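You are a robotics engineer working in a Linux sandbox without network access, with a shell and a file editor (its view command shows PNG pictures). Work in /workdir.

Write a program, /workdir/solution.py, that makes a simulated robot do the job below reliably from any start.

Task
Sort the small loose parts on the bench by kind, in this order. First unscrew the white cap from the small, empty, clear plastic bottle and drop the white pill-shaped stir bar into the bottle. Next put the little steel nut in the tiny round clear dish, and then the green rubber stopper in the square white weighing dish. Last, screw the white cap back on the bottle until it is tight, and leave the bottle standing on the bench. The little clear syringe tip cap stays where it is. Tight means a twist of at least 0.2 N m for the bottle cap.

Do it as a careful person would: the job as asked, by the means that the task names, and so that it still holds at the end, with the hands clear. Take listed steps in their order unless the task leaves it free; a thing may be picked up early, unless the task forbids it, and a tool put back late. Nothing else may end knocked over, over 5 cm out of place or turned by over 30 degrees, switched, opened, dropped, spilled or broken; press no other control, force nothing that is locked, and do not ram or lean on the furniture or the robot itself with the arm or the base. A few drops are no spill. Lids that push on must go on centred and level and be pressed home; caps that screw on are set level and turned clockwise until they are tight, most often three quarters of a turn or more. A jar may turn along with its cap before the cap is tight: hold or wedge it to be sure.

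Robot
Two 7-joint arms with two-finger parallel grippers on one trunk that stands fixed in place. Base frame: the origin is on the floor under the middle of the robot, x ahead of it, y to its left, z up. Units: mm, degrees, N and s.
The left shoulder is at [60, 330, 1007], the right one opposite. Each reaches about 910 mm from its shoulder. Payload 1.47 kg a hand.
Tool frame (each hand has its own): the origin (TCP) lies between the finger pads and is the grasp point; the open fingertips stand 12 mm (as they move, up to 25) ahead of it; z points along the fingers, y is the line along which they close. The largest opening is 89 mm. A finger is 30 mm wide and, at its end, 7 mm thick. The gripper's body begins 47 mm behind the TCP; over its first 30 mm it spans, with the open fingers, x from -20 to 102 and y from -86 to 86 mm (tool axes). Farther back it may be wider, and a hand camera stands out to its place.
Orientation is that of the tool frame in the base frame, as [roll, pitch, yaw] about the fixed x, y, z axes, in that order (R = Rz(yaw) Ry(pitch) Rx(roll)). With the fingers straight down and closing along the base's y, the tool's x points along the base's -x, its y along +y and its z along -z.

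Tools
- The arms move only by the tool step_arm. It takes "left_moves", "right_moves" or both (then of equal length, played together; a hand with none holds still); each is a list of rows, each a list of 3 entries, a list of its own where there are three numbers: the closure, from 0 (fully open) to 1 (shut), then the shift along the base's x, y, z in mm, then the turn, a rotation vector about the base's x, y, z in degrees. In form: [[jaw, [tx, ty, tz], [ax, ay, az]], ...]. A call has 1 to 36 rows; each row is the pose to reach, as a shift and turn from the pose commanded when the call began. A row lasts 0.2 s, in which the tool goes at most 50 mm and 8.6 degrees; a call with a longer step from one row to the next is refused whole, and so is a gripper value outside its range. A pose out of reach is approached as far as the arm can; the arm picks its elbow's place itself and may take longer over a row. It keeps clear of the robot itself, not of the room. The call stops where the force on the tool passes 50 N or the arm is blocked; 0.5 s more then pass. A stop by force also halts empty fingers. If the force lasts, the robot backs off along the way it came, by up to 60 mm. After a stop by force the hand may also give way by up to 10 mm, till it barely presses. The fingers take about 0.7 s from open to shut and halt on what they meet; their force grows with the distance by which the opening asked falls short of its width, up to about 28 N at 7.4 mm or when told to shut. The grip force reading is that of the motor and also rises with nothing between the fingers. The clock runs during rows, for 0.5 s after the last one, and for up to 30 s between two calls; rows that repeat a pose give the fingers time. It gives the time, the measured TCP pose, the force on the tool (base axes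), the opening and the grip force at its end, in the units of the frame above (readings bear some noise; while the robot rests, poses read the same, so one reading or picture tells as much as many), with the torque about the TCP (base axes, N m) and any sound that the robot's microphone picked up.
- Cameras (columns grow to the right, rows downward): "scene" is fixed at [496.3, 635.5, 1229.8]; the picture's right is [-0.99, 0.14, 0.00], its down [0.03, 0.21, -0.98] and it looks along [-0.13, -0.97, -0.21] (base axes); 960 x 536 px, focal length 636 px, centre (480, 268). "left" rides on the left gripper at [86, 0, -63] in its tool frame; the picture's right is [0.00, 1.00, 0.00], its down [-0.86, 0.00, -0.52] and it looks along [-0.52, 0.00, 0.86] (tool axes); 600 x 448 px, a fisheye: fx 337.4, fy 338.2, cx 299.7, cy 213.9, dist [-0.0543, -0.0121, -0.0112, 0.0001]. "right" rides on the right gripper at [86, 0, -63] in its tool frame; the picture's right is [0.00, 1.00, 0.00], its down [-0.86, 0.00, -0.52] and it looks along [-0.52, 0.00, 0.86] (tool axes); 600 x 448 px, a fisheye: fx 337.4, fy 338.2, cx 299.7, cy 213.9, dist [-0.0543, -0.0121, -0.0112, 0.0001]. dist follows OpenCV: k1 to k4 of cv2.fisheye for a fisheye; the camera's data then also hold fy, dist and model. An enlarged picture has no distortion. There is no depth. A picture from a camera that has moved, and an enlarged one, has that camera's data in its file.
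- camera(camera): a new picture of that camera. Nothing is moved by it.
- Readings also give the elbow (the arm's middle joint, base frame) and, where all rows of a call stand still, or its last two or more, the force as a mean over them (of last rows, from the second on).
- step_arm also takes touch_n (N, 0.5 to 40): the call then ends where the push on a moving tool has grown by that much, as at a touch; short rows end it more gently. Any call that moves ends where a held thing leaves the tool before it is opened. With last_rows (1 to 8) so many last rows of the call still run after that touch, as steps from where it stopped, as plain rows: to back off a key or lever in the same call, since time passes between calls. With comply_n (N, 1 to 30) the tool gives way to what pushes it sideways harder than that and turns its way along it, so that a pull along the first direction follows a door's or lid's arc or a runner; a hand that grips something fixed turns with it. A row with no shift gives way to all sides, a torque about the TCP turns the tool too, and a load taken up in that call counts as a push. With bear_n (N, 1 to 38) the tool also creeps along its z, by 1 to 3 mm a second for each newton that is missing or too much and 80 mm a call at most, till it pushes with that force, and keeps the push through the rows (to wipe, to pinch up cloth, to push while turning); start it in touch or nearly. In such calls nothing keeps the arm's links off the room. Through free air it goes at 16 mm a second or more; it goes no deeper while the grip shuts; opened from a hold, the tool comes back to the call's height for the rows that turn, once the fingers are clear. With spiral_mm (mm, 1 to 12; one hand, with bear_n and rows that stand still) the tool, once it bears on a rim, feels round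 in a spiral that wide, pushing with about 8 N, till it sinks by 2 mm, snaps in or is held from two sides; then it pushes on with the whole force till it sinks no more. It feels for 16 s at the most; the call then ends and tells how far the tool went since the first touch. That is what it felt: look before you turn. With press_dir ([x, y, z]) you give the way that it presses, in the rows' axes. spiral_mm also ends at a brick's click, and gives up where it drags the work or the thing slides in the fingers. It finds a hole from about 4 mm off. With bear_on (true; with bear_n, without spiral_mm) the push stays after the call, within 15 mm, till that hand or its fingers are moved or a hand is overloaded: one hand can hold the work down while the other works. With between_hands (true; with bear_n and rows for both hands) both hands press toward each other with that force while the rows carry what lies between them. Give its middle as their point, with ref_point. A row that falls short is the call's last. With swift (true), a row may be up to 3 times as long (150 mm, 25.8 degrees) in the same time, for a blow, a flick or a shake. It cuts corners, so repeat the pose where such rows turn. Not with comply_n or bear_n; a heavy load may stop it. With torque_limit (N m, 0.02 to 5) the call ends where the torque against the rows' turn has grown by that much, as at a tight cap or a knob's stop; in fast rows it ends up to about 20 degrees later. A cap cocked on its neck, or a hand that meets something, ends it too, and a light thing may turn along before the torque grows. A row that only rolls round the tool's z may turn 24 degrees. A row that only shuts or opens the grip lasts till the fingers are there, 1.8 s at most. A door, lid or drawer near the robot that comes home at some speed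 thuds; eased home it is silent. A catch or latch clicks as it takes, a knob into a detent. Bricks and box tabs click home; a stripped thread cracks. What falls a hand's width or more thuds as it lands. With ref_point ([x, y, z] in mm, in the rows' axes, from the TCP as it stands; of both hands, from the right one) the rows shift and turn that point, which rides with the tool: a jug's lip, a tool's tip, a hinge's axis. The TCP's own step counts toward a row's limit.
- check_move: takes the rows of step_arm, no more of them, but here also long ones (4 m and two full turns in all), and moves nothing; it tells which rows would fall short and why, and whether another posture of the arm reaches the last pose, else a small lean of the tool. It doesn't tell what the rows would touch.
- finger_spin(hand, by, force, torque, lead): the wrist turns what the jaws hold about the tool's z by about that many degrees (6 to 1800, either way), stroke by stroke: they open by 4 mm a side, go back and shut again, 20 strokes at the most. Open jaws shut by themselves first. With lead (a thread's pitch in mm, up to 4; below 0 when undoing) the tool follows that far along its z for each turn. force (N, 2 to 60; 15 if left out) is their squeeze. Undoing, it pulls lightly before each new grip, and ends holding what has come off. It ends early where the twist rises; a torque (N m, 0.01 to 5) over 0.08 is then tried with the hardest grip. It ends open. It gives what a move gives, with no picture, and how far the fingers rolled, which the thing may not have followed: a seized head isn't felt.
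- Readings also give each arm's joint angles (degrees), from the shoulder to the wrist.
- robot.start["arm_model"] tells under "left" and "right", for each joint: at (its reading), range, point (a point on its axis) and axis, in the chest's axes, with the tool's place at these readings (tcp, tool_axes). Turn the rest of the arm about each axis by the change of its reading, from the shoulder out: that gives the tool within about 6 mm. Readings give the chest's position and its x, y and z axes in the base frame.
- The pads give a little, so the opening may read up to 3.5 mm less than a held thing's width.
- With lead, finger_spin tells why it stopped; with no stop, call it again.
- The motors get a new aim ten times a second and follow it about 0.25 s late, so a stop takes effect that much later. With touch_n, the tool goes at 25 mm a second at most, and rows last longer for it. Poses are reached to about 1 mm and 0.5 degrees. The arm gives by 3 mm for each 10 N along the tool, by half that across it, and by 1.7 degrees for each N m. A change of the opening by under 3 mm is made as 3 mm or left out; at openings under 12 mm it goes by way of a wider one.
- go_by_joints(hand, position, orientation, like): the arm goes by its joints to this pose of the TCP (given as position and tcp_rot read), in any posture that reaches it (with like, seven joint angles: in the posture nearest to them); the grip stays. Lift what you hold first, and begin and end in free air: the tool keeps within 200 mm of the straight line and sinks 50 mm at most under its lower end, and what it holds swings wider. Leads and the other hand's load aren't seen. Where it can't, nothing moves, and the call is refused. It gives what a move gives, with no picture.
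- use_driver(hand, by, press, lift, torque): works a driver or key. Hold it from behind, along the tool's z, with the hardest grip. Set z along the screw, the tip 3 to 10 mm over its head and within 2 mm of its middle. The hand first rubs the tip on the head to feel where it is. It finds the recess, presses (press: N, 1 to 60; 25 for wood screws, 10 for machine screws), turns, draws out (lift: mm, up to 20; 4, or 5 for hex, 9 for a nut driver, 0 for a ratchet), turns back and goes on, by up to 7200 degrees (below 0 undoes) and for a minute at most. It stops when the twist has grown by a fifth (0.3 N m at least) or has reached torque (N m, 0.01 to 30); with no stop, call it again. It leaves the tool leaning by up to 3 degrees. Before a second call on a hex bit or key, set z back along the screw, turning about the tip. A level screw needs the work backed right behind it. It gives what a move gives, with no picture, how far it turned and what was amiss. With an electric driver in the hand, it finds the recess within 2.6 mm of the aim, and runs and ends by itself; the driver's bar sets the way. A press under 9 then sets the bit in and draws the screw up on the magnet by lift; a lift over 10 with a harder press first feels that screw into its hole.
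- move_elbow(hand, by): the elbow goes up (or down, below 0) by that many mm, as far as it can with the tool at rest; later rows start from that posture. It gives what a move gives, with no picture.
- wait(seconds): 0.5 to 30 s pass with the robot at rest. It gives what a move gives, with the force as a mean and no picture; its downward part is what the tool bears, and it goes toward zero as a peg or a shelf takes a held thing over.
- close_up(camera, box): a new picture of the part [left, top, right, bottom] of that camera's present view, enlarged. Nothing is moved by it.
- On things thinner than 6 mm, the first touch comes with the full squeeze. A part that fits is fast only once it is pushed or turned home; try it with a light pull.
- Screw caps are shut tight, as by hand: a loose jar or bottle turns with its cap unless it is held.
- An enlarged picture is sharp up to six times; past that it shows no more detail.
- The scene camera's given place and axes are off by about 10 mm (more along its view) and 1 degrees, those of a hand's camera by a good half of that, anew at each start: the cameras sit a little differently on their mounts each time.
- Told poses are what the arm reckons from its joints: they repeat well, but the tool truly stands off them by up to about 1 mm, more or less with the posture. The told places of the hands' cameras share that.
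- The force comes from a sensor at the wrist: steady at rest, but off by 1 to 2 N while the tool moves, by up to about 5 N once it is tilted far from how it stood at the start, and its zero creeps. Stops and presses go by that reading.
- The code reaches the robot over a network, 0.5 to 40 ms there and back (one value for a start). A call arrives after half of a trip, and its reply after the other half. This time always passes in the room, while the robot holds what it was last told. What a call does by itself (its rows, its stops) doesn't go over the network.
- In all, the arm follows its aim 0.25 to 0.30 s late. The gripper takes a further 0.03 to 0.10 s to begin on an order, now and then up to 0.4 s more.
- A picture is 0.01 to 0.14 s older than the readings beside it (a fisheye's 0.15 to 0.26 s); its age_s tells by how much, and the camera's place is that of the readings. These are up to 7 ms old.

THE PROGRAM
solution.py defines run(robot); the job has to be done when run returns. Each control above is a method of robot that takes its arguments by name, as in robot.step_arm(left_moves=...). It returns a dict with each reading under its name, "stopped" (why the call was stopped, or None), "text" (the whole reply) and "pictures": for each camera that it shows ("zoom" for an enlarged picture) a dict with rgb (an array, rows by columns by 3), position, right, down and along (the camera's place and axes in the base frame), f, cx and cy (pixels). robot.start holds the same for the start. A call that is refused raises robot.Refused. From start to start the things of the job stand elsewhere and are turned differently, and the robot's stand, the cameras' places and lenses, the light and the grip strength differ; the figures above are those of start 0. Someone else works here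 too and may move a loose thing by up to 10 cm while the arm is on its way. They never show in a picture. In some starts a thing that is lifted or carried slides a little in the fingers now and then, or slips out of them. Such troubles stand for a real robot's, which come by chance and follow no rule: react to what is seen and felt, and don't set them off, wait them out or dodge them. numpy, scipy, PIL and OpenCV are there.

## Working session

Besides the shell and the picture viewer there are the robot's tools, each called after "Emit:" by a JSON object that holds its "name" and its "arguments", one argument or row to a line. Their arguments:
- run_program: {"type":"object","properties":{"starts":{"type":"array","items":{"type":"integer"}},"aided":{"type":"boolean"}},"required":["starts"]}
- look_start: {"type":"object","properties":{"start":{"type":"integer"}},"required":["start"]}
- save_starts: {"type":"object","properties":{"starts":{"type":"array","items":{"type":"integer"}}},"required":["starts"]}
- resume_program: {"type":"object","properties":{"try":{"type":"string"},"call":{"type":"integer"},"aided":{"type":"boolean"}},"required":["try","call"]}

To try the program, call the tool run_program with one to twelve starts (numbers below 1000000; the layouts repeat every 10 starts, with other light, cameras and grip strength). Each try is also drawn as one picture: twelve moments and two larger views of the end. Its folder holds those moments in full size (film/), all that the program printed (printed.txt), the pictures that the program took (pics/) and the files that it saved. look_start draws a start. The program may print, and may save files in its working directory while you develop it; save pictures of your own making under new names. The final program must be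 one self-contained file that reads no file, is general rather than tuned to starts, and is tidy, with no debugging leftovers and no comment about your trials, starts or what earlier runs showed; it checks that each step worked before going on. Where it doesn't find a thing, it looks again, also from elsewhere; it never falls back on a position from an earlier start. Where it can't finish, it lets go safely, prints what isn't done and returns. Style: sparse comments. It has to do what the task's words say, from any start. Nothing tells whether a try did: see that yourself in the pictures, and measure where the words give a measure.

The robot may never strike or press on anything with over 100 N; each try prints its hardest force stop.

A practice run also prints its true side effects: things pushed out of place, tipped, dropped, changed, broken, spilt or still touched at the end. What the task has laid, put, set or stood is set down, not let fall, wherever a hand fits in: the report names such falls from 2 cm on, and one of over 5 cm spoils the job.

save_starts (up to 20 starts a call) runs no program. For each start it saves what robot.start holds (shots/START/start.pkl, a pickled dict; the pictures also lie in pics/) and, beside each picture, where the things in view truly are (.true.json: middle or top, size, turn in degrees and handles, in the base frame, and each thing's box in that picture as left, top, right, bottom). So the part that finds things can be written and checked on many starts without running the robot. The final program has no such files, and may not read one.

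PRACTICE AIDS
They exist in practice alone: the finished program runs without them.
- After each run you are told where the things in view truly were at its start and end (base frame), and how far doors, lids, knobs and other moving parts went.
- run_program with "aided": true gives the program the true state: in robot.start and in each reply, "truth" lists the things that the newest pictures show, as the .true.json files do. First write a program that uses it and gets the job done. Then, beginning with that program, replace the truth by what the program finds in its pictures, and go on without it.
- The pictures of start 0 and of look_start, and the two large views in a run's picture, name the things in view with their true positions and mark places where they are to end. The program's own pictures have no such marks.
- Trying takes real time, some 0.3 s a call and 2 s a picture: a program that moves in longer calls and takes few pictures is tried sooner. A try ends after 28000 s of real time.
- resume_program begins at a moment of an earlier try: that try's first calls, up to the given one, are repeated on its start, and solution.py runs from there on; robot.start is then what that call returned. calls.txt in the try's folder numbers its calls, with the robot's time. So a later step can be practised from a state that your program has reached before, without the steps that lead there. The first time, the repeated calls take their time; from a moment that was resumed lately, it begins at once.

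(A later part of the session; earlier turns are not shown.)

```bash
cd /workdir && cat src/a_head.py src/b_hand.py src/c_view.py
```

```text
"""Sorts the loose parts on the bench: stir bar into the bottle, nut and stopper into their dishes."""
from collections import namedtuple
from contextlib import suppress
from functools import partial
from itertools import product

import cv2
import numpy as np
from scipy import ndimage
from scipy.spatial.transform import Rotation

BENCH = 900.0
TRAVEL = 160.0  # fingertips over the bench between places
TIP = 25.0
FULL_GAP = 89.0
RIM = 109.0
WRIST_BACK, WRIST_REACH = 205.0, 695.0
CAMERA_PLACE = np.array([86.0, 0.0, -63.0])
CAMERA_AXES = np.column_stack([[0, 1, 0], [-0.8559, 0, -0.5171], [-0.5171, 0, 0.8559]])
UP = np.array([0.0, 0.0, 1.0])

Pose = namedtuple("Pose", "position axes")


class Retry(Exception):
    """A step went wrong and can be begun again."""


class Failed(Exception):
    """The job cannot be finished."""


def unit(degrees):
    return np.array([np.cos(np.radians(degrees)), np.sin(np.radians(degrees))])


def bearing(v):
    return float(np.degrees(np.arctan2(v[1], v[0])))


def wrap(degrees, period=360.0):
    return (degrees + period / 2) % period - period / 2


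def apart(a, b):
    return float(np.linalg.norm(np.asarray(a)[:2] - np.asarray(b)[:2]))


def at(xy, z):
    return np.array([xy[0], xy[1], z], float)


def turn(rotvec):
    return Rotation.from_rotvec(rotvec, degrees=True).as_matrix()


def attitude(azimuth, lean=(0.0, 0.0)):
    """Tool axes with the camera towards `azimuth` and the fingers swung from straight down by `lean` (degrees, in x and y)."""
    x = at(unit(azimuth), 0)
    return turn([lean[1], -lean[0], 0]) @ np.column_stack([x, np.cross(-UP, x), -UP])


def azimuth_and_lean(axes):
    z = axes[:, 2]
    lean = unit(bearing(z)) * np.degrees(np.arctan2(np.hypot(z[0], z[1]), -z[2]))
    return bearing(turn([-lean[1], lean[0], 0]) @ axes[:, 0]), lean


def raised(pose, by):
    return Pose(pose.position + by * UP, pose.axes)


def tips_of(pose):
    return pose.position + TIP * pose.axes[:, 2]


class Hand:
    """One arm with its camera, moved in absolute poses."""

    def __init__(self, robot, state, name):
        self.robot, self.state, self.name = robot, state, name
        self.side = 1 if name == "left" else -1
        self.shoulder = np.array([60.0, 330.0 * self.side, 1007.0])
        self.home = Pose(np.array([380.0, 400, 1150] if name == "left" else [330.0, -500, 1180]), attitude(-90 * self.side))
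        lens = robot.start["pictures"][name]
        self.focal, self.centre, self.size = lens["f"], np.array([lens["cx"], lens["cy"]]), np.array(lens["rgb"].shape[1::-1])
        self.camera_offset = np.zeros(3)
        self.jaw = 1 - self.gap / FULL_GAP
        self.load = None
        self.aim = self.pose

    def read(self, key):
        return self.state[f"{self.name}_{key}"]

    @property
    def pose(self):
        return Pose(np.array(self.read("position"), float), Rotation.from_euler("xyz", self.read("tcp_rot"), degrees=True).as_matrix())

    @property
    def azimuth(self):
        return azimuth_and_lean(self.aim.axes)[0]

    @property
    def gap(self):
        return self.read("finger_gap")

    @property
    def twist(self):
        return self.read("torque")[2]

    @property
    def parked(self):
        return apart(self.aim.position, self.home.position) < 5

    @property
    def dropped(self):
        return bool(self.load) and self.gap < 0.5 * self.load.width

    def outward(self, xy):
        return bearing(np.asarray(xy)[:2] - self.shoulder[:2])

    def reaches(self, pose):
        return np.linalg.norm(pose.position - WRIST_BACK * pose.axes[:, 2] - self.shoulder) <= WRIST_REACH

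    def hover(self, xy, height, azimuth):
        """The fingertips over a place, leaning no more than the reach demands."""
        for lean in range(0, 62, 2):
            axes = attitude(azimuth, lean * unit(self.outward(xy)))
            pose = Pose(at(xy, BENCH + height) - TIP * axes[:, 2], axes)
            if self.reaches(pose):
                break
        return pose

    def path(self, *poses, step=45.0):
        """Straight moves through the poses; the wrist turns the way that keeps it off its stop."""
        start, (az0, lean0) = self.aim.position, azimuth_and_lean(self.aim.axes)
        wound = self.side * self.read("joint angles")[6]
        wound += wrap(az0 - self.outward(start) - wound)
        rows = []
        for end, axes in poses:
            az1, lean1 = azimuth_and_lean(axes)
            spin = wrap(az1 - az0)
            after = wound + spin - wrap(self.outward(end) - self.outward(start))
            if abs(spin) > 10:
                spin, after = spin + wrap(after) - after, wrap(after)
            shift, swing = np.linalg.norm(end - start), np.linalg.norm(lean1 - lean0)
            rolls_only = shift < 0.01 and np.linalg.norm([lean0, lean1]) < 0.01
            n = int(np.ceil(max(1, shift / step, (abs(spin) + swing) / (20.0 if rolls_only else 8.2))))
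            rows += [Pose(start + (end - start) * k, attitude(az0 + spin * k, lean0 + (lean1 - lean0) * k)) for k in np.arange(1, n + 1) / n]
            start, az0, lean0, wound = end, az1, lean1, after
        return rows

    def rows(self, poses):
        return [[float(self.jaw), (p - self.aim.position).tolist(), Rotation.from_matrix(r @ self.aim.axes.T).as_rotvec(degrees=True).tolist()]
                for p, r in poses]

    def feel(self, *poses, gap=None, step=45.0, settle=0, **options):
        """Moves; returns why it was stopped, or None."""
        if gap is not None:
            self.jaw = 1 - gap / FULL_GAP
        rows = self.path(*poses, step=step)
        return play({self: rows + rows[-1:] * settle}, **options)

    def move(self, *poses, **options):
        if self.feel(*poses, **options):
            raise Retry(f"the {self.name} hand met something")
        if np.linalg.norm(self.pose.position - poses[-1].position) > 6:
            raise Retry(f"the {self.name} hand fell short")

    def set_gap(self, gap):
        if gap:
            self.load = None
        self.feel(self.aim, gap=gap, settle=1)

    def change_posture(self, pose, like):
        orientation = Rotation.from_matrix(pose.axes).as_euler("xyz", degrees=True).tolist()
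        self.state.update(self.robot.go_by_joints(hand=self.name, position=pose.position.tolist(), orientation=orientation, like=list(like)))
        self.aim = self.pose

    def picture(self, centre, half):
        half = min(half, self.size.min() / 2)
        centre = np.clip(centre, half, self.size - half)
        reply = self.robot.close_up(camera=self.name, box=[int(v) for v in (*(centre - half), *(centre + half))])
        return View(reply["pictures"]["zoom"], self.gap, self.camera_offset)

    def look(self, point, half):
        """An enlarged picture that shows `half` mm to each side of the point."""
        ray = CAMERA_AXES.T @ (self.aim.axes.T @ (point - self.aim.position) - CAMERA_PLACE - self.camera_offset)
        angle = np.arctan2(np.hypot(ray[0], ray[1]), ray[2])
        self.robot.wait(seconds=0.5)  # pictures are older than the readings
        return self.picture(self.centre + self.focal * angle * unit(bearing(ray)), self.focal * np.arctan2(half, np.linalg.norm(ray)))


def play(paths, **options):
    """Runs the hands' paths side by side; returns why they were stopped, or None."""
    length = max(len(p) for p in paths.values())
    paths = {hand: p + p[-1:] * (length - len(p)) for hand, p in paths.items()}
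    for part in np.array_split(np.arange(length), int(np.ceil(length / 30))):
        moves = {f"{hand.name}_moves": hand.rows([p[k] for k in part]) for hand, p in paths.items()}
        reply = next(iter(paths)).robot.step_arm(**moves, **options)
        for hand, p in paths.items():
            hand.state.update(reply)
            as_asked = not reply["stopped"] and "bear_n" not in options and np.linalg.norm(p[part[-1]].position - hand.pose.position) < 4
            hand.aim = p[part[-1]] if as_asked else hand.pose
        for hand in paths:
            if hand.dropped:
                raise Retry(f"the {hand.load.kind} slipped out")
        if reply["stopped"]:
            return reply["stopped"]
    return None


def fingertip(gap):
    """How far the fingertips stand ahead of the TCP."""
    return float(np.interp(gap, [0, 10, 20, 33, 50, 70, 89], [24.3, 25.2, 25.2, 24.8, 22.8, 18.5, 12.2]))


class Grid:
    """A level raster; index [i, j] runs along x and y."""

    def __init__(self, low, high, step):
        self.low, self.step = np.asarray(low, float), step
        self.shape = tuple(int(n) + 1 for n in (np.asarray(high) - self.low) / step)
        self.centre = (self.low + high) / 2

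    @classmethod
    def around(cls, centre, half, step):
        return cls(np.asarray(centre)[:2] - half, np.asarray(centre)[:2] + half, step)

    def place(self, index):
        return self.low + self.step * np.asarray(index, float)

    def index(self, xy):
        return (np.asarray(xy)[..., :2] - self.low) / self.step

    def points(self):
        return self.place(np.moveaxis(np.indices(self.shape), 0, -1))


class View:
    """An enlarged picture of a hand's camera, with the hand's pose; `offset` corrects the camera's told place."""

    def __init__(self, picture, gap, offset):
        self.rgb, self.focal = np.asarray(picture["rgb"], np.float32), picture["f"]
        camera = np.column_stack([picture["right"], picture["down"], picture["along"]])
        self.lens = np.array([[self.focal, 0, picture["cx"]], [0, self.focal, picture["cy"]], [0, 0, 1]]) @ camera.T
        self.gap, self.offset = gap, offset
        self.axes = camera @ CAMERA_AXES.T
        self.position = picture["position"] - self.axes @ CAMERA_PLACE

    @property
    def eye(self):
        return self.position + self.axes @ (CAMERA_PLACE + self.offset)

    def project(self, points):
        q = (np.asarray(points) - self.eye) @ self.lens.T
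        return q[..., :2] / np.maximum(q[..., 2:], 1e-6)

    def project_tool(self, points):
        return self.project(self.position + np.asarray(points) @ self.axes.T)

    def clear(self):
        """1 where the picture is not taken up by the hand's own fingers."""
        mask = np.ones(self.rgb.shape[:2], np.float32)
        tip, inner = fingertip(self.gap), self.gap / 2 - 1.2
        for side in (-1, 1):
            for outer, front, back in ((inner + 9.5, tip + 1.2, tip - 12), (inner + 16, tip - 9, -25), (95, tip - 45, -45)):
                corners = [[x, side * y, z] for x in (-16.5, 16.5) for y in (inner, outer) for z in (front, back)]
                outline = np.clip(self.project_tool(corners), -5000, 5000).astype(np.int32)
                cv2.fillConvexPoly(mask, cv2.convexHull(outline), 0)
        return mask

    def bench_colour(self):
        pixels = self.rgb[::6, ::6].reshape(-1, 3)
        tone = pixels.mean(1)
        return np.median(pixels[tone >= np.percentile(tone, 65)], axis=0)

    def onto(self, image, grid, height):
        """The image as it falls on the level plane `height` over the bench."""
        corner = at(grid.low, BENCH + height) - self.eye
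        warp = self.lens @ np.column_stack([[0, grid.step, 0], [grid.step, 0, 0], corner])
        return cv2.warpPerspective(image, warp, grid.shape[::-1], flags=cv2.INTER_LINEAR | cv2.WARP_INVERSE_MAP)

    def flatten(self, grid, height):
        """Colours on that plane, and where they are valid."""
        pixels = grid.step * self.focal / np.linalg.norm(at(grid.centre, BENCH + height) - self.eye)
        image = cv2.GaussianBlur(self.rgb, (0, 0), 0.4 * pixels) if pixels > 1.2 else self.rgb
        return self.onto(image, grid, height), self.onto(self.clear(), grid, height) > 0.99


def camera_offset(views):
    """Where the camera really sits against its told place (tool axes), from the outline of the open fingers."""
    brightest = np.max([cv2.GaussianBlur(v.rgb.mean(2), (0, 0), 1.3) for v in views], axis=0) + 8
    view = views[0]
    tip, inner = fingertip(view.gap), view.gap / 2
    edges = [([15, inner + 3, tip], [15, inner + 6, tip], [1, 0, 1]),
             ([15, inner + 7, tip - 2], [15, inner + 7, tip - 9], [0, 1, 0]),
             ([11, inner, tip - 1], [-10, inner, tip - 1], [0, -1, 0]),
             ([-14, inner, tip - 5], [-14, inner, tip - 14], [-1, -1, 0])]
    points = np.concatenate([np.linspace(a, b, 6) * [1, side, 1] for a, b, _ in edges for side in (-1, 1)])
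    outward = np.concatenate([np.tile(n, (6, 1)) * [1, side, 1] for _, _, n in edges for side in (-1, 1)])
    outward = 0.4 * outward / np.linalg.norm(outward, axis=1, keepdims=True)

    def contrast(offsets):
        pixels = [view.project_tool(points + k * outward + view.offset - offsets[:, None]) for k in (1, -1)]
        bright, dark = [ndimage.map_coordinates(brightest, [p[..., 1], p[..., 0]], order=1, mode="nearest") for p in pixels]
        return np.tanh(2 * (bright - dark) / (bright + dark)).mean(1)

    sight = np.array([[0.66, 0, 0.75], [0, 1, 0], [-0.75, 0, 0.66]])
    best = np.zeros(3)
    for span, count in ((18, 61), (1.2, 13), (0.3, 7)):
        across, along = np.linspace(-span, span, count), np.linspace(-span, span, 13) * (1 if span > 5 else 3)
        offsets = best + np.stack(np.meshgrid(across, across, along), -1).reshape(-1, 3) @ sight
        scores = contrast(offsets)
        best = offsets[np.argmax(scores)]
    return best
```

```bash
cd /workdir && cat src/d_find.py src/e_map.py src/f_plan.py
```

```text
NORMALS = np.exp(1j * np.radians(np.arange(1, 362, 2.0)))


def evenly(corners):
    """Evenly spaced points and their normals along a closed line, as complex numbers."""
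    run = np.r_[0, np.cumsum(np.abs(np.diff(corners)))]
    points = np.interp(np.linspace(0, run[-1], 600, endpoint=False), run, corners)
    tangents = np.roll(points, -1) - np.roll(points, 1)
    return points, -1j * tangents / np.abs(tangents)


def square(side, radius, _slope=0):
    return evenly((np.sign(NORMALS.real) + 1j * np.sign(NORMALS.imag)) * (side / 2 - radius) + radius * NORMALS)


def ring(radius):
    return partial(square, 2 * radius, radius)


def roller(length, radius, slope):
    """The outline of a cylinder lying along x, seen along a ray that shifts by `slope` for each unit of height."""
    across, upward = NORMALS.imag, (NORMALS * np.conj(slope)).real
    return evenly(np.sign(NORMALS.real) * length / 2 + radius * (1j * across + slope * upward) / np.hypot(across, upward))


# outlines: (height over the bench, outline, weight); core: radius of the solid middle; alone: radius of the bare bench around it.
Shape = namedtuple("Shape", "outlines core alone turns", defaults=(0, (0,)))
SHAPES = {
    ("capped", "upright"): Shape([(111.5, ring(16.4), 1.0), (90.5, ring(16.5), 0.4), (64, ring(30.4), 0.7)], 12),
    ("bottle", "upright"): Shape([(110, ring(10.5), 1.0), (84, ring(12), 0.5), (64, ring(30.4), 1.0), (66, ring(27.7), 0.6)], 8),
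    ("cap", "upright"): Shape([(20.5, ring(16.3), 1.0), (0, ring(16.5), 0.4)], 12),
    ("cap", "inverted"): Shape([(21, ring(16.3), 1.0), (21, ring(13.5), 1.0), (0, ring(16.5), 0.4)], 12),
    ("cap", "lying"): Shape([(16.5, partial(roller, 21, 16.4), 1.0)], 8, 28, range(0, 180, 5)),
    ("bar", "lying"): Shape([(4, partial(roller, 18.3, 4.1), 1.0)], 3, 15, range(0, 180, 10)),
    ("nut", "upright"): Shape([(4, ring(5.8), 1.0), (5, ring(2.7), 0.5)], 2.2, 12),
    ("dish", "upright"): Shape([(7, ring(21.3), 1.0), (1, ring(21), 0.7)], 16),
    ("tray", "upright"): Shape([(26, partial(square, 74, 12), 1.0)], 30, 0, range(0, 90, 4)),
}
Sighting = namedtuple("Sighting", "score xy turn pose", defaults=(0.0, "upright"))


def edges_of(image, valid, step):
    """Sharp edges of any contrast, as complex numbers with twice the angle of their normal."""
    sigma = max(0.8, 0.35 / step)
    detail = cv2.GaussianBlur(image, (0, 0), sigma) - cv2.GaussianBlur(image, (0, 0), 4 * sigma)
    gradient = cv2.Sobel(detail, -1, 0, 1, scale=sigma / 8) + 1j * cv2.Sobel(detail, -1, 1, 0, scale=sigma / 8)
    valid = ndimage.binary_erosion(valid, iterations=int(4 * sigma), border_value=1)
    energy = (np.abs(gradient) ** 2).mean(2).astype(np.float32) * valid
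    grain = max(0.06, np.percentile(energy[valid], 35) * 5) if valid.any() else 1.0
    field = (gradient ** 2).mean(2) * valid / (0.6 * energy + 0.6 * cv2.GaussianBlur(energy, (0, 0), 3 * sigma) + grain)
    return field.astype(np.complex64), energy / grain


def stamp(points, values, step, blur):
    half = int(np.abs(points).max() / step + 3 * blur + 2)
    kernel = np.zeros((2 * half + 1,) * 2, np.float32)
    np.add.at(kernel, (np.rint(points.real / step).astype(int) + half, np.rint(points.imag / step).astype(int) + half), values / len(points))
    return cv2.GaussianBlur(kernel, (0, 0), blur)


def correlate(image, kernel):
    return cv2.filter2D(np.ascontiguousarray(image, np.float32), -1, kernel, borderType=cv2.BORDER_CONSTANT)


def tint(colours, bench):
    relative = (colours + 5) / (bench + 5)
    return np.ptp(relative, axis=-1) / relative.max(-1)


def paleness(grey, grid):
    """Steel always shows a dark face somewhere; clear plastic does not."""
    darkest = ndimage.minimum_filter(cv2.GaussianBlur(grey, (0, 0), 0.7 / grid.step), int(13 / grid.step))
    return 2 * np.maximum(0, darkest - 0.53)


def misfit(view, grid, kind, shape, image, valid, energy):
    """How far each place's colours and surroundings speak against the thing."""
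    bench = view.bench_colour()
    core = cv2.blur(image, (int(1.6 * shape.core / grid.step) | 1,) * 2)
    tone = core.mean(2) / bench.mean()
    doubt = 3 * np.maximum(0, tint(core, bench) - (0.3 if kind == "nut" else 0.14))
    doubt += 1 - cv2.blur(valid.astype(np.float32), (int(2 * shape.core / grid.step) | 1,) * 2)
    doubt += paleness(image.mean(2) / bench.mean(), grid) if kind == "nut" else 2 * np.maximum(0, 0.55 - tone)
    if shape.alone:
        around = stamp(shape.alone * NORMALS, 1, grid.step, 1 / grid.step)
        seen = np.maximum(correlate(valid, around), 0.1)
        outside = np.maximum(correlate(image.mean(2) * valid, around) / seen / bench.mean(), 0.01)
        doubt += 0.6 * correlate(energy > 8, around) / seen + 2 * np.maximum(0, 0.6 - outside)
        doubt += 2 * np.maximum(0, tone / outside - 0.7 if kind == "nut" else 0.8 - tone / outside)
    return doubt


def sightings(view, centre, half, step, kind, tumbled=True):
    """The places in a square where the thing fits the picture best, in its usual pose or in any."""
    grid = Grid.around(centre, half, 1.6 * step if kind == "tray" else step)
    if kind == "stopper":
        return green_sightings(view, grid)
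    usual, *others = [pose for name, pose in SHAPES if name == kind]
    found, odd = outline_sightings(view, grid, kind, usual), []
    if tumbled:
        odd = specks(view, grid) if kind == "nut" else [s for pose in others for s in outline_sightings(view, grid, kind, pose)]
    found += [o for o in odd if not any(apart(o.xy, s.xy) < 9 and s.score > 0.75 * o.score for s in found)]
    return sorted(found, key=lambda s: -s.score)[:8]


def peaks(score, grid):
    return np.argwhere((score == ndimage.maximum_filter(score, int(16 / grid.step))) & (score > 0.15))


def outline_sightings(view, grid, kind, pose):
    shape, ray = SHAPES[kind, pose], at(grid.centre, BENCH) - view.eye
    planes = {height: view.flatten(grid, height) for height, _, _ in shape.outlines}
    edges = {height: edges_of(*plane, grid.step) for height, plane in planes.items()}
    blur = max(0.7, 0.4 / grid.step)
    best, turns = np.full(grid.shape, -1, np.float32), np.zeros(grid.shape)
    for angle in shape.turns:
        spin, score = np.exp(1j * np.radians(angle)), 0
        for height, outline, weight in shape.outlines:
            points, normals = outline(complex(*ray[:2]) / ray[2] / spin)
            for part in (np.real, np.imag):
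                kernel = stamp(points * spin, part((normals * spin) ** 2), grid.step, blur)
                score += weight * correlate(part(edges[height][0]), kernel)
        turns[score > best] = angle
        best = np.maximum(best, score)
    top = shape.outlines[0][0]
    best = best / sum(max(0, weight) for _, _, weight in shape.outlines) - misfit(view, grid, kind, shape, *planes[top], edges[top][1])
    return [Sighting(float(best[i, j]), grid.place((i, j)), turns[i, j], pose) for i, j in peaks(best, grid)]


def specks(view, grid):
    """Small dark spots that stand alone on the bench: the nut, also when it stands on its edge."""
    (image, valid), bench = view.flatten(grid, 4), view.bench_colour()
    grey, half = image.mean(2) / bench.mean(), int(13 / grid.step)
    ends = [np.rint(half * unit(angle)).astype(int) for angle in range(0, 180, 15)]
    lines = [cv2.line(np.zeros((2 * half + 1,) * 2, np.uint8), half - end, half + end, 1) for end in ends]
    ground = np.min([cv2.morphologyEx(grey, cv2.MORPH_CLOSE, line) for line in lines], axis=0)
    score = 1.5 * cv2.GaussianBlur((1 - grey / np.maximum(ground, 0.05)) * valid, (0, 0), 2.5 / grid.step)
    around = stamp(13 * NORMALS, 1, grid.step, 1 / grid.step)
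    outside, squared = (correlate(grey ** k * valid, around) / np.maximum(correlate(valid, around), 0.1) for k in (1, 2))
    score -= 2 * np.maximum(0, 0.6 - outside) + 1.5 * np.maximum(0, np.sqrt(np.abs(squared - outside ** 2)) - 0.08)
    score -= paleness(grey, grid) + 3 * np.maximum(0, tint(cv2.blur(image, (half // 2,) * 2), bench) - 0.3)
    score -= 1 - cv2.blur(valid.astype(np.float32), (half, half))
    return [Sighting(0.55 * float(np.tanh(2.8 * score[i, j])), grid.place((i, j))) for i, j in peaks(score, grid)]


def green_sightings(view, grid):
    """Fits the stopper, on either end or on its side, to each green patch."""
    red, green, blue = np.moveaxis(cv2.GaussianBlur(view.rgb, (0, 0), 1) / view.bench_colour(), -1, 0)
    mask = (green - np.maximum(red, blue) > 0.2 * green + 0.02).astype(np.float32)
    labels, _ = ndimage.label(view.onto(mask, grid, 20) > 0.5)
    valid = view.onto(view.clear(), grid, 20) > 0.5
    poses = [("upright", 0, UP, 18), ("inverted", 0, -UP, 18)]
    poses += [("lying", a, at(0.98 * unit(a), 0.17), 11) for a in range(0, 360, 15)]
    found = []
    for label in np.flatnonzero(np.bincount(labels.ravel())[1:] * grid.step ** 2 > 250) + 1:
        patch = labels == label
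        middle, fits = grid.place(ndimage.center_of_mass(patch)), []
        for pose, angle, axis, height in poses:
            across = np.linalg.svd(axis[None])[2][1:]
            circle = np.array([unit(a) for a in range(0, 360, 20)]) @ across
            xy = middle
            for _ in range(3):
                drawn = np.zeros(grid.shape, np.uint8)
                for part in (((18, 13.3), (6, 13.3)), ((6, 10.5), (-18, 8.3))):
                    rays = np.concatenate([at(xy, BENCH + height) + axis * h + circle * r for h, r in part]) - view.eye
                    outline = grid.index(view.eye + rays * (BENCH + 20 - view.eye[2]) / rays[:, 2:])
                    cv2.fillConvexPoly(drawn, cv2.convexHull(np.rint(8 * outline[:, ::-1]).astype(np.int32)), 1, shift=3)
                drawn &= valid
                if drawn.any():
                    xy = xy + middle - grid.place(np.argwhere(drawn).mean(0))
            overlap = (drawn & patch).sum() / (drawn | patch).sum()
            fits.append(Sighting(overlap - 0.25 + 0.02 * (pose == "upright"), xy, angle, pose))
        found.append(max(fits, key=lambda s: s.score))
    return sorted(found, key=lambda s: -s.score)


def leads_in(views, kind, clutter, tumbled=True):
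    """The likeliest places on the bench; a place counts by its two best pictures."""
    sighted = [s for view in views for s in sightings(view, view.eye, 250, 0.7, kind, tumbled) if clutter.doubt(s.xy, kind) < 0.3]
    rest, joined = sorted(sighted, key=lambda s: -s.score), []
    while rest:
        near = [np.linalg.norm(s.xy - rest[0].xy) < 9 for s in rest]
        group = [s for s, close in zip(rest, near) if close]
        rest = [s for s, close in zip(rest, near) if not close]
        joined.append(group[0]._replace(score=sum(s.score for s in group[:2]) / 2, xy=np.mean([s.xy for s in group[:3]], axis=0)))
    return sorted(joined, key=lambda s: -s.score)[:4]


def has_changed(before, after, xy):
    """Whether something new lies on the floor of the bottle at that place."""
    grid = Grid.around(xy, 32, 0.4)
    old, new = (cv2.GaussianBlur(view.flatten(grid, 8)[0].mean(2) / view.bench_colour().mean(), (0, 0), 1) for view in (before, after))
    change = np.maximum(new - ndimage.maximum_filter(old, 7), ndimage.minimum_filter(old, 7) - new)
    floor = np.linalg.norm(grid.points() - xy, axis=2) < 30
    return (change[floor] > 0.03).sum() * grid.step ** 2 > 20


def cover(view):
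    """1 where the picture shows something other than the bare bench."""
    bench, smooth = view.bench_colour(), cv2.GaussianBlur(view.rgb, (0, 0), 1)
    energy = edges_of(view.rgb, view.clear() > 0, 1.0)[1]
    marks = (smooth.mean(2) < 0.55 * bench.mean()) | (tint(smooth, bench) > 0.13) | (energy > 6)
    marks = cv2.morphologyEx(marks.astype(np.uint8), cv2.MORPH_CLOSE, np.ones((9, 9), np.uint8))
    holes, _ = ndimage.label(marks == 0)
    marks |= (np.bincount(holes.ravel()) < (0.14 * view.focal) ** 2)[holes]
    return cv2.dilate(marks, np.ones((5, 5), np.uint8)).astype(np.float32)


class Clutter:
    """What else stands on the bench, as the space that looks covered in every picture."""

    STEP, LEVELS = 4.0, 45

    def __init__(self, views):
        self.grid = grid = Grid([300, -600], [900, 620], self.STEP)
        x = grid.points()[..., 0]
        masks = [(view, cover(view), view.clear()) for view in views]

        def votes(height, front):
            seen, covered = np.zeros(grid.shape), np.zeros(grid.shape)
            for view, marks, clear in masks:
                behind = view.eye[0] + (x - view.eye[0]) * (view.eye[2] - BENCH) / (view.eye[2] - BENCH - height)
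                visible = (view.onto(clear, grid, height) > 0.99) & (behind > front)
                seen += visible
                covered += visible & (view.onto(marks, grid, height) > 0.3)
            return seen, covered

        seen, covered = votes(0, 0)
        border = (covered.sum(1) > 0.55 * seen.sum(1)) & (x[:, 0] < 530)
        self.front = x[border, 0].max(initial=390)
        standing, self.height = x > self.front + 8, np.zeros(grid.shape)
        for height in np.arange(12, 136, 8.0):
            seen, covered = votes(height, self.front + 6)
            standing &= covered == seen
            self.height[standing] = height + 4
        thin = (self.height > 0) & ~ndimage.binary_opening(self.height > 0, np.ones((1, 4)))
        seams = ndimage.binary_dilation(thin.sum(0) > 15)[None] & thin
        self.height = ndimage.grey_closing(np.where(seams, 0, self.height), 5)
        self.distance = None

    def doubt(self, xy, kind):
        """How far it speaks against a sighting that it lies off the bench or inside the clutter."""
        bare = self.grid.points()[self.height == 0]
        depth = np.linalg.norm(bare - xy, axis=1).min()
        return (xy[0] < self.front - 8) + 0.02 * max(0, depth - 1.3 * BULK[kind][0][0] - 14)

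    def forget(self, xy, radius):
        self.height[np.linalg.norm(self.grid.points() - xy, axis=2) < radius] = 0
        self.distance = None

    def room(self, points):
        """Distance from each point to the clutter."""
        if self.distance is None:
            self.distance = ndimage.distance_transform_edt(self.height[..., None] <= self.STEP * np.arange(self.LEVELS), self.STEP)
        index = np.concatenate([self.grid.index(points), (points[..., 2:] - BENCH) / self.STEP], axis=-1)
        return ndimage.map_coordinates(self.distance, np.moveaxis(index, -1, 0), order=1, mode="nearest")


def block(x, y, z):
    axes = [np.linspace(low, high, int((high - low) / 13) + 2) for low, high in (x, y, z)]
    return np.stack(np.meshgrid(*axes), -1).reshape(-1, 3)


def hand_points(gap):
    """Points over the gripper, its camera and the wrist, in tool axes."""
    tip, inner, knuckle = fingertip(gap), gap / 2, np.interp(gap, [0, 33, 89], [60, 68, 88])
    finger = np.concatenate([block((-15, 15), (inner, inner + 7), (tip - 11, tip)), block((-15, 15), (inner, inner + 13), (tip - 40, tip - 11)),
                             block((-15, 15), (inner + 13, knuckle), (-50, -36))])
    wrist = [at(42 * unit(a), z) for a in range(0, 360, 40) for z in range(-280, -140, 25)]
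    return np.concatenate([finger, finger * [1, -1, 1], block((-26, 36), (-51, 51), (-60, -47)), block((-26, 36), (-51, 51), (-140, -100)),
                           block((40, 114), (-13, 13), (-75, -62)), block((-59, -33), (-18, 18), (-117, -77)), wrist])


# Upright cylinders (radius, height) that each thing fills.
BULK = {"capped": [(31, 82), (17, 112)], "bottle": [(31, 82), (12, 109)], "cap": [(17, 21)], "bar": [(10, 8)], "nut": [(6, 5)],
        "dish": [(22, 7)], "stopper": [(16, 36)], "tray": [(48, 26)]}

# middle, tips: heights of the grasp point and the fingertips; offsets: where along the tool's x the thing may lie;
# roll: the most sideways lean; pitches: the leans to choose from.
PITCHES, FLIP = range(-20, 33, 4), -28
Grip = namedtuple("Grip", "middle tips opening widths offsets roll pitches", defaults=((0,), 12, PITCHES))
GRIPS = {
    ("bar", "lying"): Grip(4, 0, 24, (6, 10), (-12,), 9),
    ("nut", "upright"): Grip(2.5, 0, 26, (3, 14), (0, -7, 7, -11, 11), 3),
    ("stopper", "upright"): Grip(30, 20, 44, (18, 29)),
    ("stopper", "inverted"): Grip(28, 17, 42, (12, 29)),
    ("stopper", "lying"): Grip(12, 3, 44, (12, 29)),
    ("cap", "upright"): Grip(14, 6, 50, (30, 35), (0,), 0),
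    ("cap", "inverted"): Grip(14, 1.5, 50, (30, 35), (-2,), 0, (FLIP,)),
    ("cap", "lying"): Grip(16.5, 1.5, 50, (30, 35), (-6,), 0, (FLIP, 0, 16)),
}

# middle, up, along: the thing's grasp point and axes in the tool frame; under: how far it reaches below that point;
# level: it was taken standing upright, with the fingers straight down.
Load = namedtuple("Load", "kind width middle up along under level")
Plan = namedtuple("Plan", "cost pose")


def least_height(axes, opening, floor):
    """The TCP's height at which the lowest corner of the fingers is `floor` over the bench."""
    return BENCH + floor + np.abs(axes[2]) @ [15, opening / 2 + 7, TIP]


def flips(axes):
    """Whether a grip leans so far back that what it holds can be set down a quarter turn over."""
    return axes[2, 0] < -0.45


class Bench:
    """What is believed to stand where, and the poses that keep clear of it."""

    def __init__(self):
        self.things, self.clutter, self.lane, self.misses = {}, None, [], []

    def room(self, points, ignore=()):
        """Distance from each point to the nearest thing."""
        room = self.clutter.room(points)
        bulks = [(seen, *b, 26 * (kind == "tray")) for kind, seen in self.things.items() if kind not in ignore for b in BULK[kind]]
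        for seen, radius, height, flat in bulks + self.lane:
            local = np.abs((points[..., :2] - seen.xy) @ np.column_stack([unit(seen.turn), unit(seen.turn + 90)]))
            beside = np.linalg.norm(np.maximum(0, local - flat), axis=-1) + 1.38 * flat - radius
            room = np.minimum(room, np.hypot(np.maximum(0, beside), np.maximum(0, points[..., 2] - BENCH - height)))
        return room

    def hides(self, point, eye, kind):
        return self.room(np.linspace(point, eye, 40)[1:20], [kind, "stopper"]).min() < 1

    def crowding(self, pose, points, ignore):
        """0 for a pose with room to spare, over 1 for one that would touch something."""
        tight = np.maximum(0, 1 - self.room(pose.position + points @ pose.axes.T, ignore) / 22) ** 2
        return tight.max() + 0.03 * tight.sum()

    def best_pose(self, hand, xy, opening, ignore, attitudes, plans_for):
        """The easiest and roomiest plan in reach; `attitudes` holds (azimuth, pitch, roll), `plans_for` takes tool axes."""
        outward, points, options = hand.outward(xy), hand_points(opening), []
        for azimuth, pitch, roll in attitudes:
            lean, inward = pitch * unit(azimuth) + roll * unit(azimuth + 90), abs(wrap(azimuth - outward))
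            if inward < 145 and lean @ unit(outward) > -13:
                effort = 0.006 * abs(pitch) + 0.004 * max(0, -pitch) + 0.004 * abs(roll) ** 2 + 0.02 * abs(roll)
                options.append((effort + 0.0004 * abs(wrap(azimuth - hand.azimuth)) + 0.0006 * max(0, inward - 90), azimuth, lean))
        best = Plan(np.inf, None)
        for effort, azimuth, lean in sorted(options, key=lambda option: option[0]):
            if effort > best.cost:
                break
            for price, pose in plans_for(attitude(azimuth, lean)):
                if effort + price < best.cost and hand.reaches(pose):
                    best = min(best, Plan(effort + price + self.crowding(pose, points, ignore), pose), key=lambda plan: plan.cost)
        return best

    def grasp(self, hand, kind, near=None):
        """The pose to grip the thing from, with about the azimuth `near` if that is given."""
        seen = self.things[kind]
        grip = GRIPS[kind, seen.pose]

        def plans_for(axes):
            azimuth, height = azimuth_and_lean(axes)[0], least_height(axes, grip.opening, grip.tips)
            price = 0.2 * sum(abs(wrap(azimuth - miss)) < 25 for miss in self.misses)
            if kind == "cap" and seen.pose == "lying":
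                price += 0.9 * (not flips(axes)) + 0.4 * (abs(wrap(azimuth - seen.turn)) > 90)
            elif kind == "cap":
                price += 0.6 * (axes[2, 2] > -0.999)
            for x in grip.offsets:
                depth = (BENCH + grip.middle - height - x * axes[2, 0]) / axes[2, 2]
                shallow = max(0, depth - TIP + 0.7 * (grip.middle - grip.tips))
                position = at(seen.xy - (axes @ [x, 0, depth])[:2], height)
                yield Plan(price + 0.3 * shallow + 0.005 * abs(x - grip.offsets[0]), Pose(position, axes))

        if seen.pose == "lying":
            azimuths = [a for a in (seen.turn, seen.turn + 180) if near is None or abs(wrap(a - near)) < 90]
        else:
            azimuths = range(0, 360, 10) if near is None else [near]
        attitudes = product(azimuths, grip.pitches, range(-grip.roll, grip.roll + 1, 3))
        return self.best_pose(hand, seen.xy, grip.opening, [kind], attitudes, plans_for)

    def release(self, hand, xy, floor, tips, ignore, near=None):
        """The pose that stands the load on a floor of that height, as far as the fingertips' least height allows."""
        load = hand.load

        def plans_for(axes):
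            middle, tilt = axes @ load.middle, np.degrees(np.arccos(min(1, axes[2] @ load.up)))
            height = max(least_height(axes, load.width + 9, tips), BENCH + floor + load.under - middle[2])
            yield Plan((0.1 if load.kind in ("cap", "stopper") else 0.003) * tilt, Pose(at(xy - middle[:2], height), axes))

        level = np.degrees(np.arctan2(load.up[0], -load.up[2]))
        azimuths = range(0, 360, 10) if near is None else [near]
        if load.kind == "cap" and not load.level:
            azimuths = hand.outward(xy) + np.array([-95, -85, -70, 70, 85, 95])
        attitudes = product(azimuths, [level, *PITCHES], range(-12, 13, 3))
        return self.best_pose(hand, xy, load.width + 14, ignore, attitudes, plans_for)

    def free_spot(self, near, hands, ignore=(), room=62):
        """Bare bench close to `near` that the hands reach from straight above."""
        places = Grid([self.clutter.front + 55, -450], [750, 450], 10.0).points().reshape(-1, 2)
        reach = np.max([np.linalg.norm(places - hand.shoulder[:2], axis=1) for hand in hands], axis=0)
        low, high = (self.room(np.column_stack([places, np.full(len(places), BENCH + h)]), ignore) for h in (4, 70))
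        cost = 4 * np.maximum(0, room - low) + 3 * np.maximum(0, room + 23 - high) + 0.5 * np.linalg.norm(places - near, axis=1)
        return places[np.argmin(cost + 0.25 * reach + 1000 * (reach > 635))]

    def hold_poses(self, holder, turner, kind):
        """Poses for holding the bottle from the side, the roomiest first."""
        xy, points, plans = self.things[kind].xy, hand_points(FULL_GAP), []
        for swing in (*range(15, 61, 5), *range(-45, -14, 5)):
            heading = holder.outward(xy) + swing
            if abs(wrap(heading - turner.outward(xy))) < 110:
                pose = hold_pose(xy, heading)
                plans.append(Plan(self.crowding(pose, points, [kind]) + 0.003 * abs(abs(swing) - 32) + 0.15 * (swing < 0), pose))
        return [plan.pose for plan in sorted(plans, key=lambda plan: plan.cost)]


def hold_pose(xy, heading):
    return Pose(at(xy - 8 * unit(heading), BENCH + 54), attitude(heading, 80 * unit(heading)))
```

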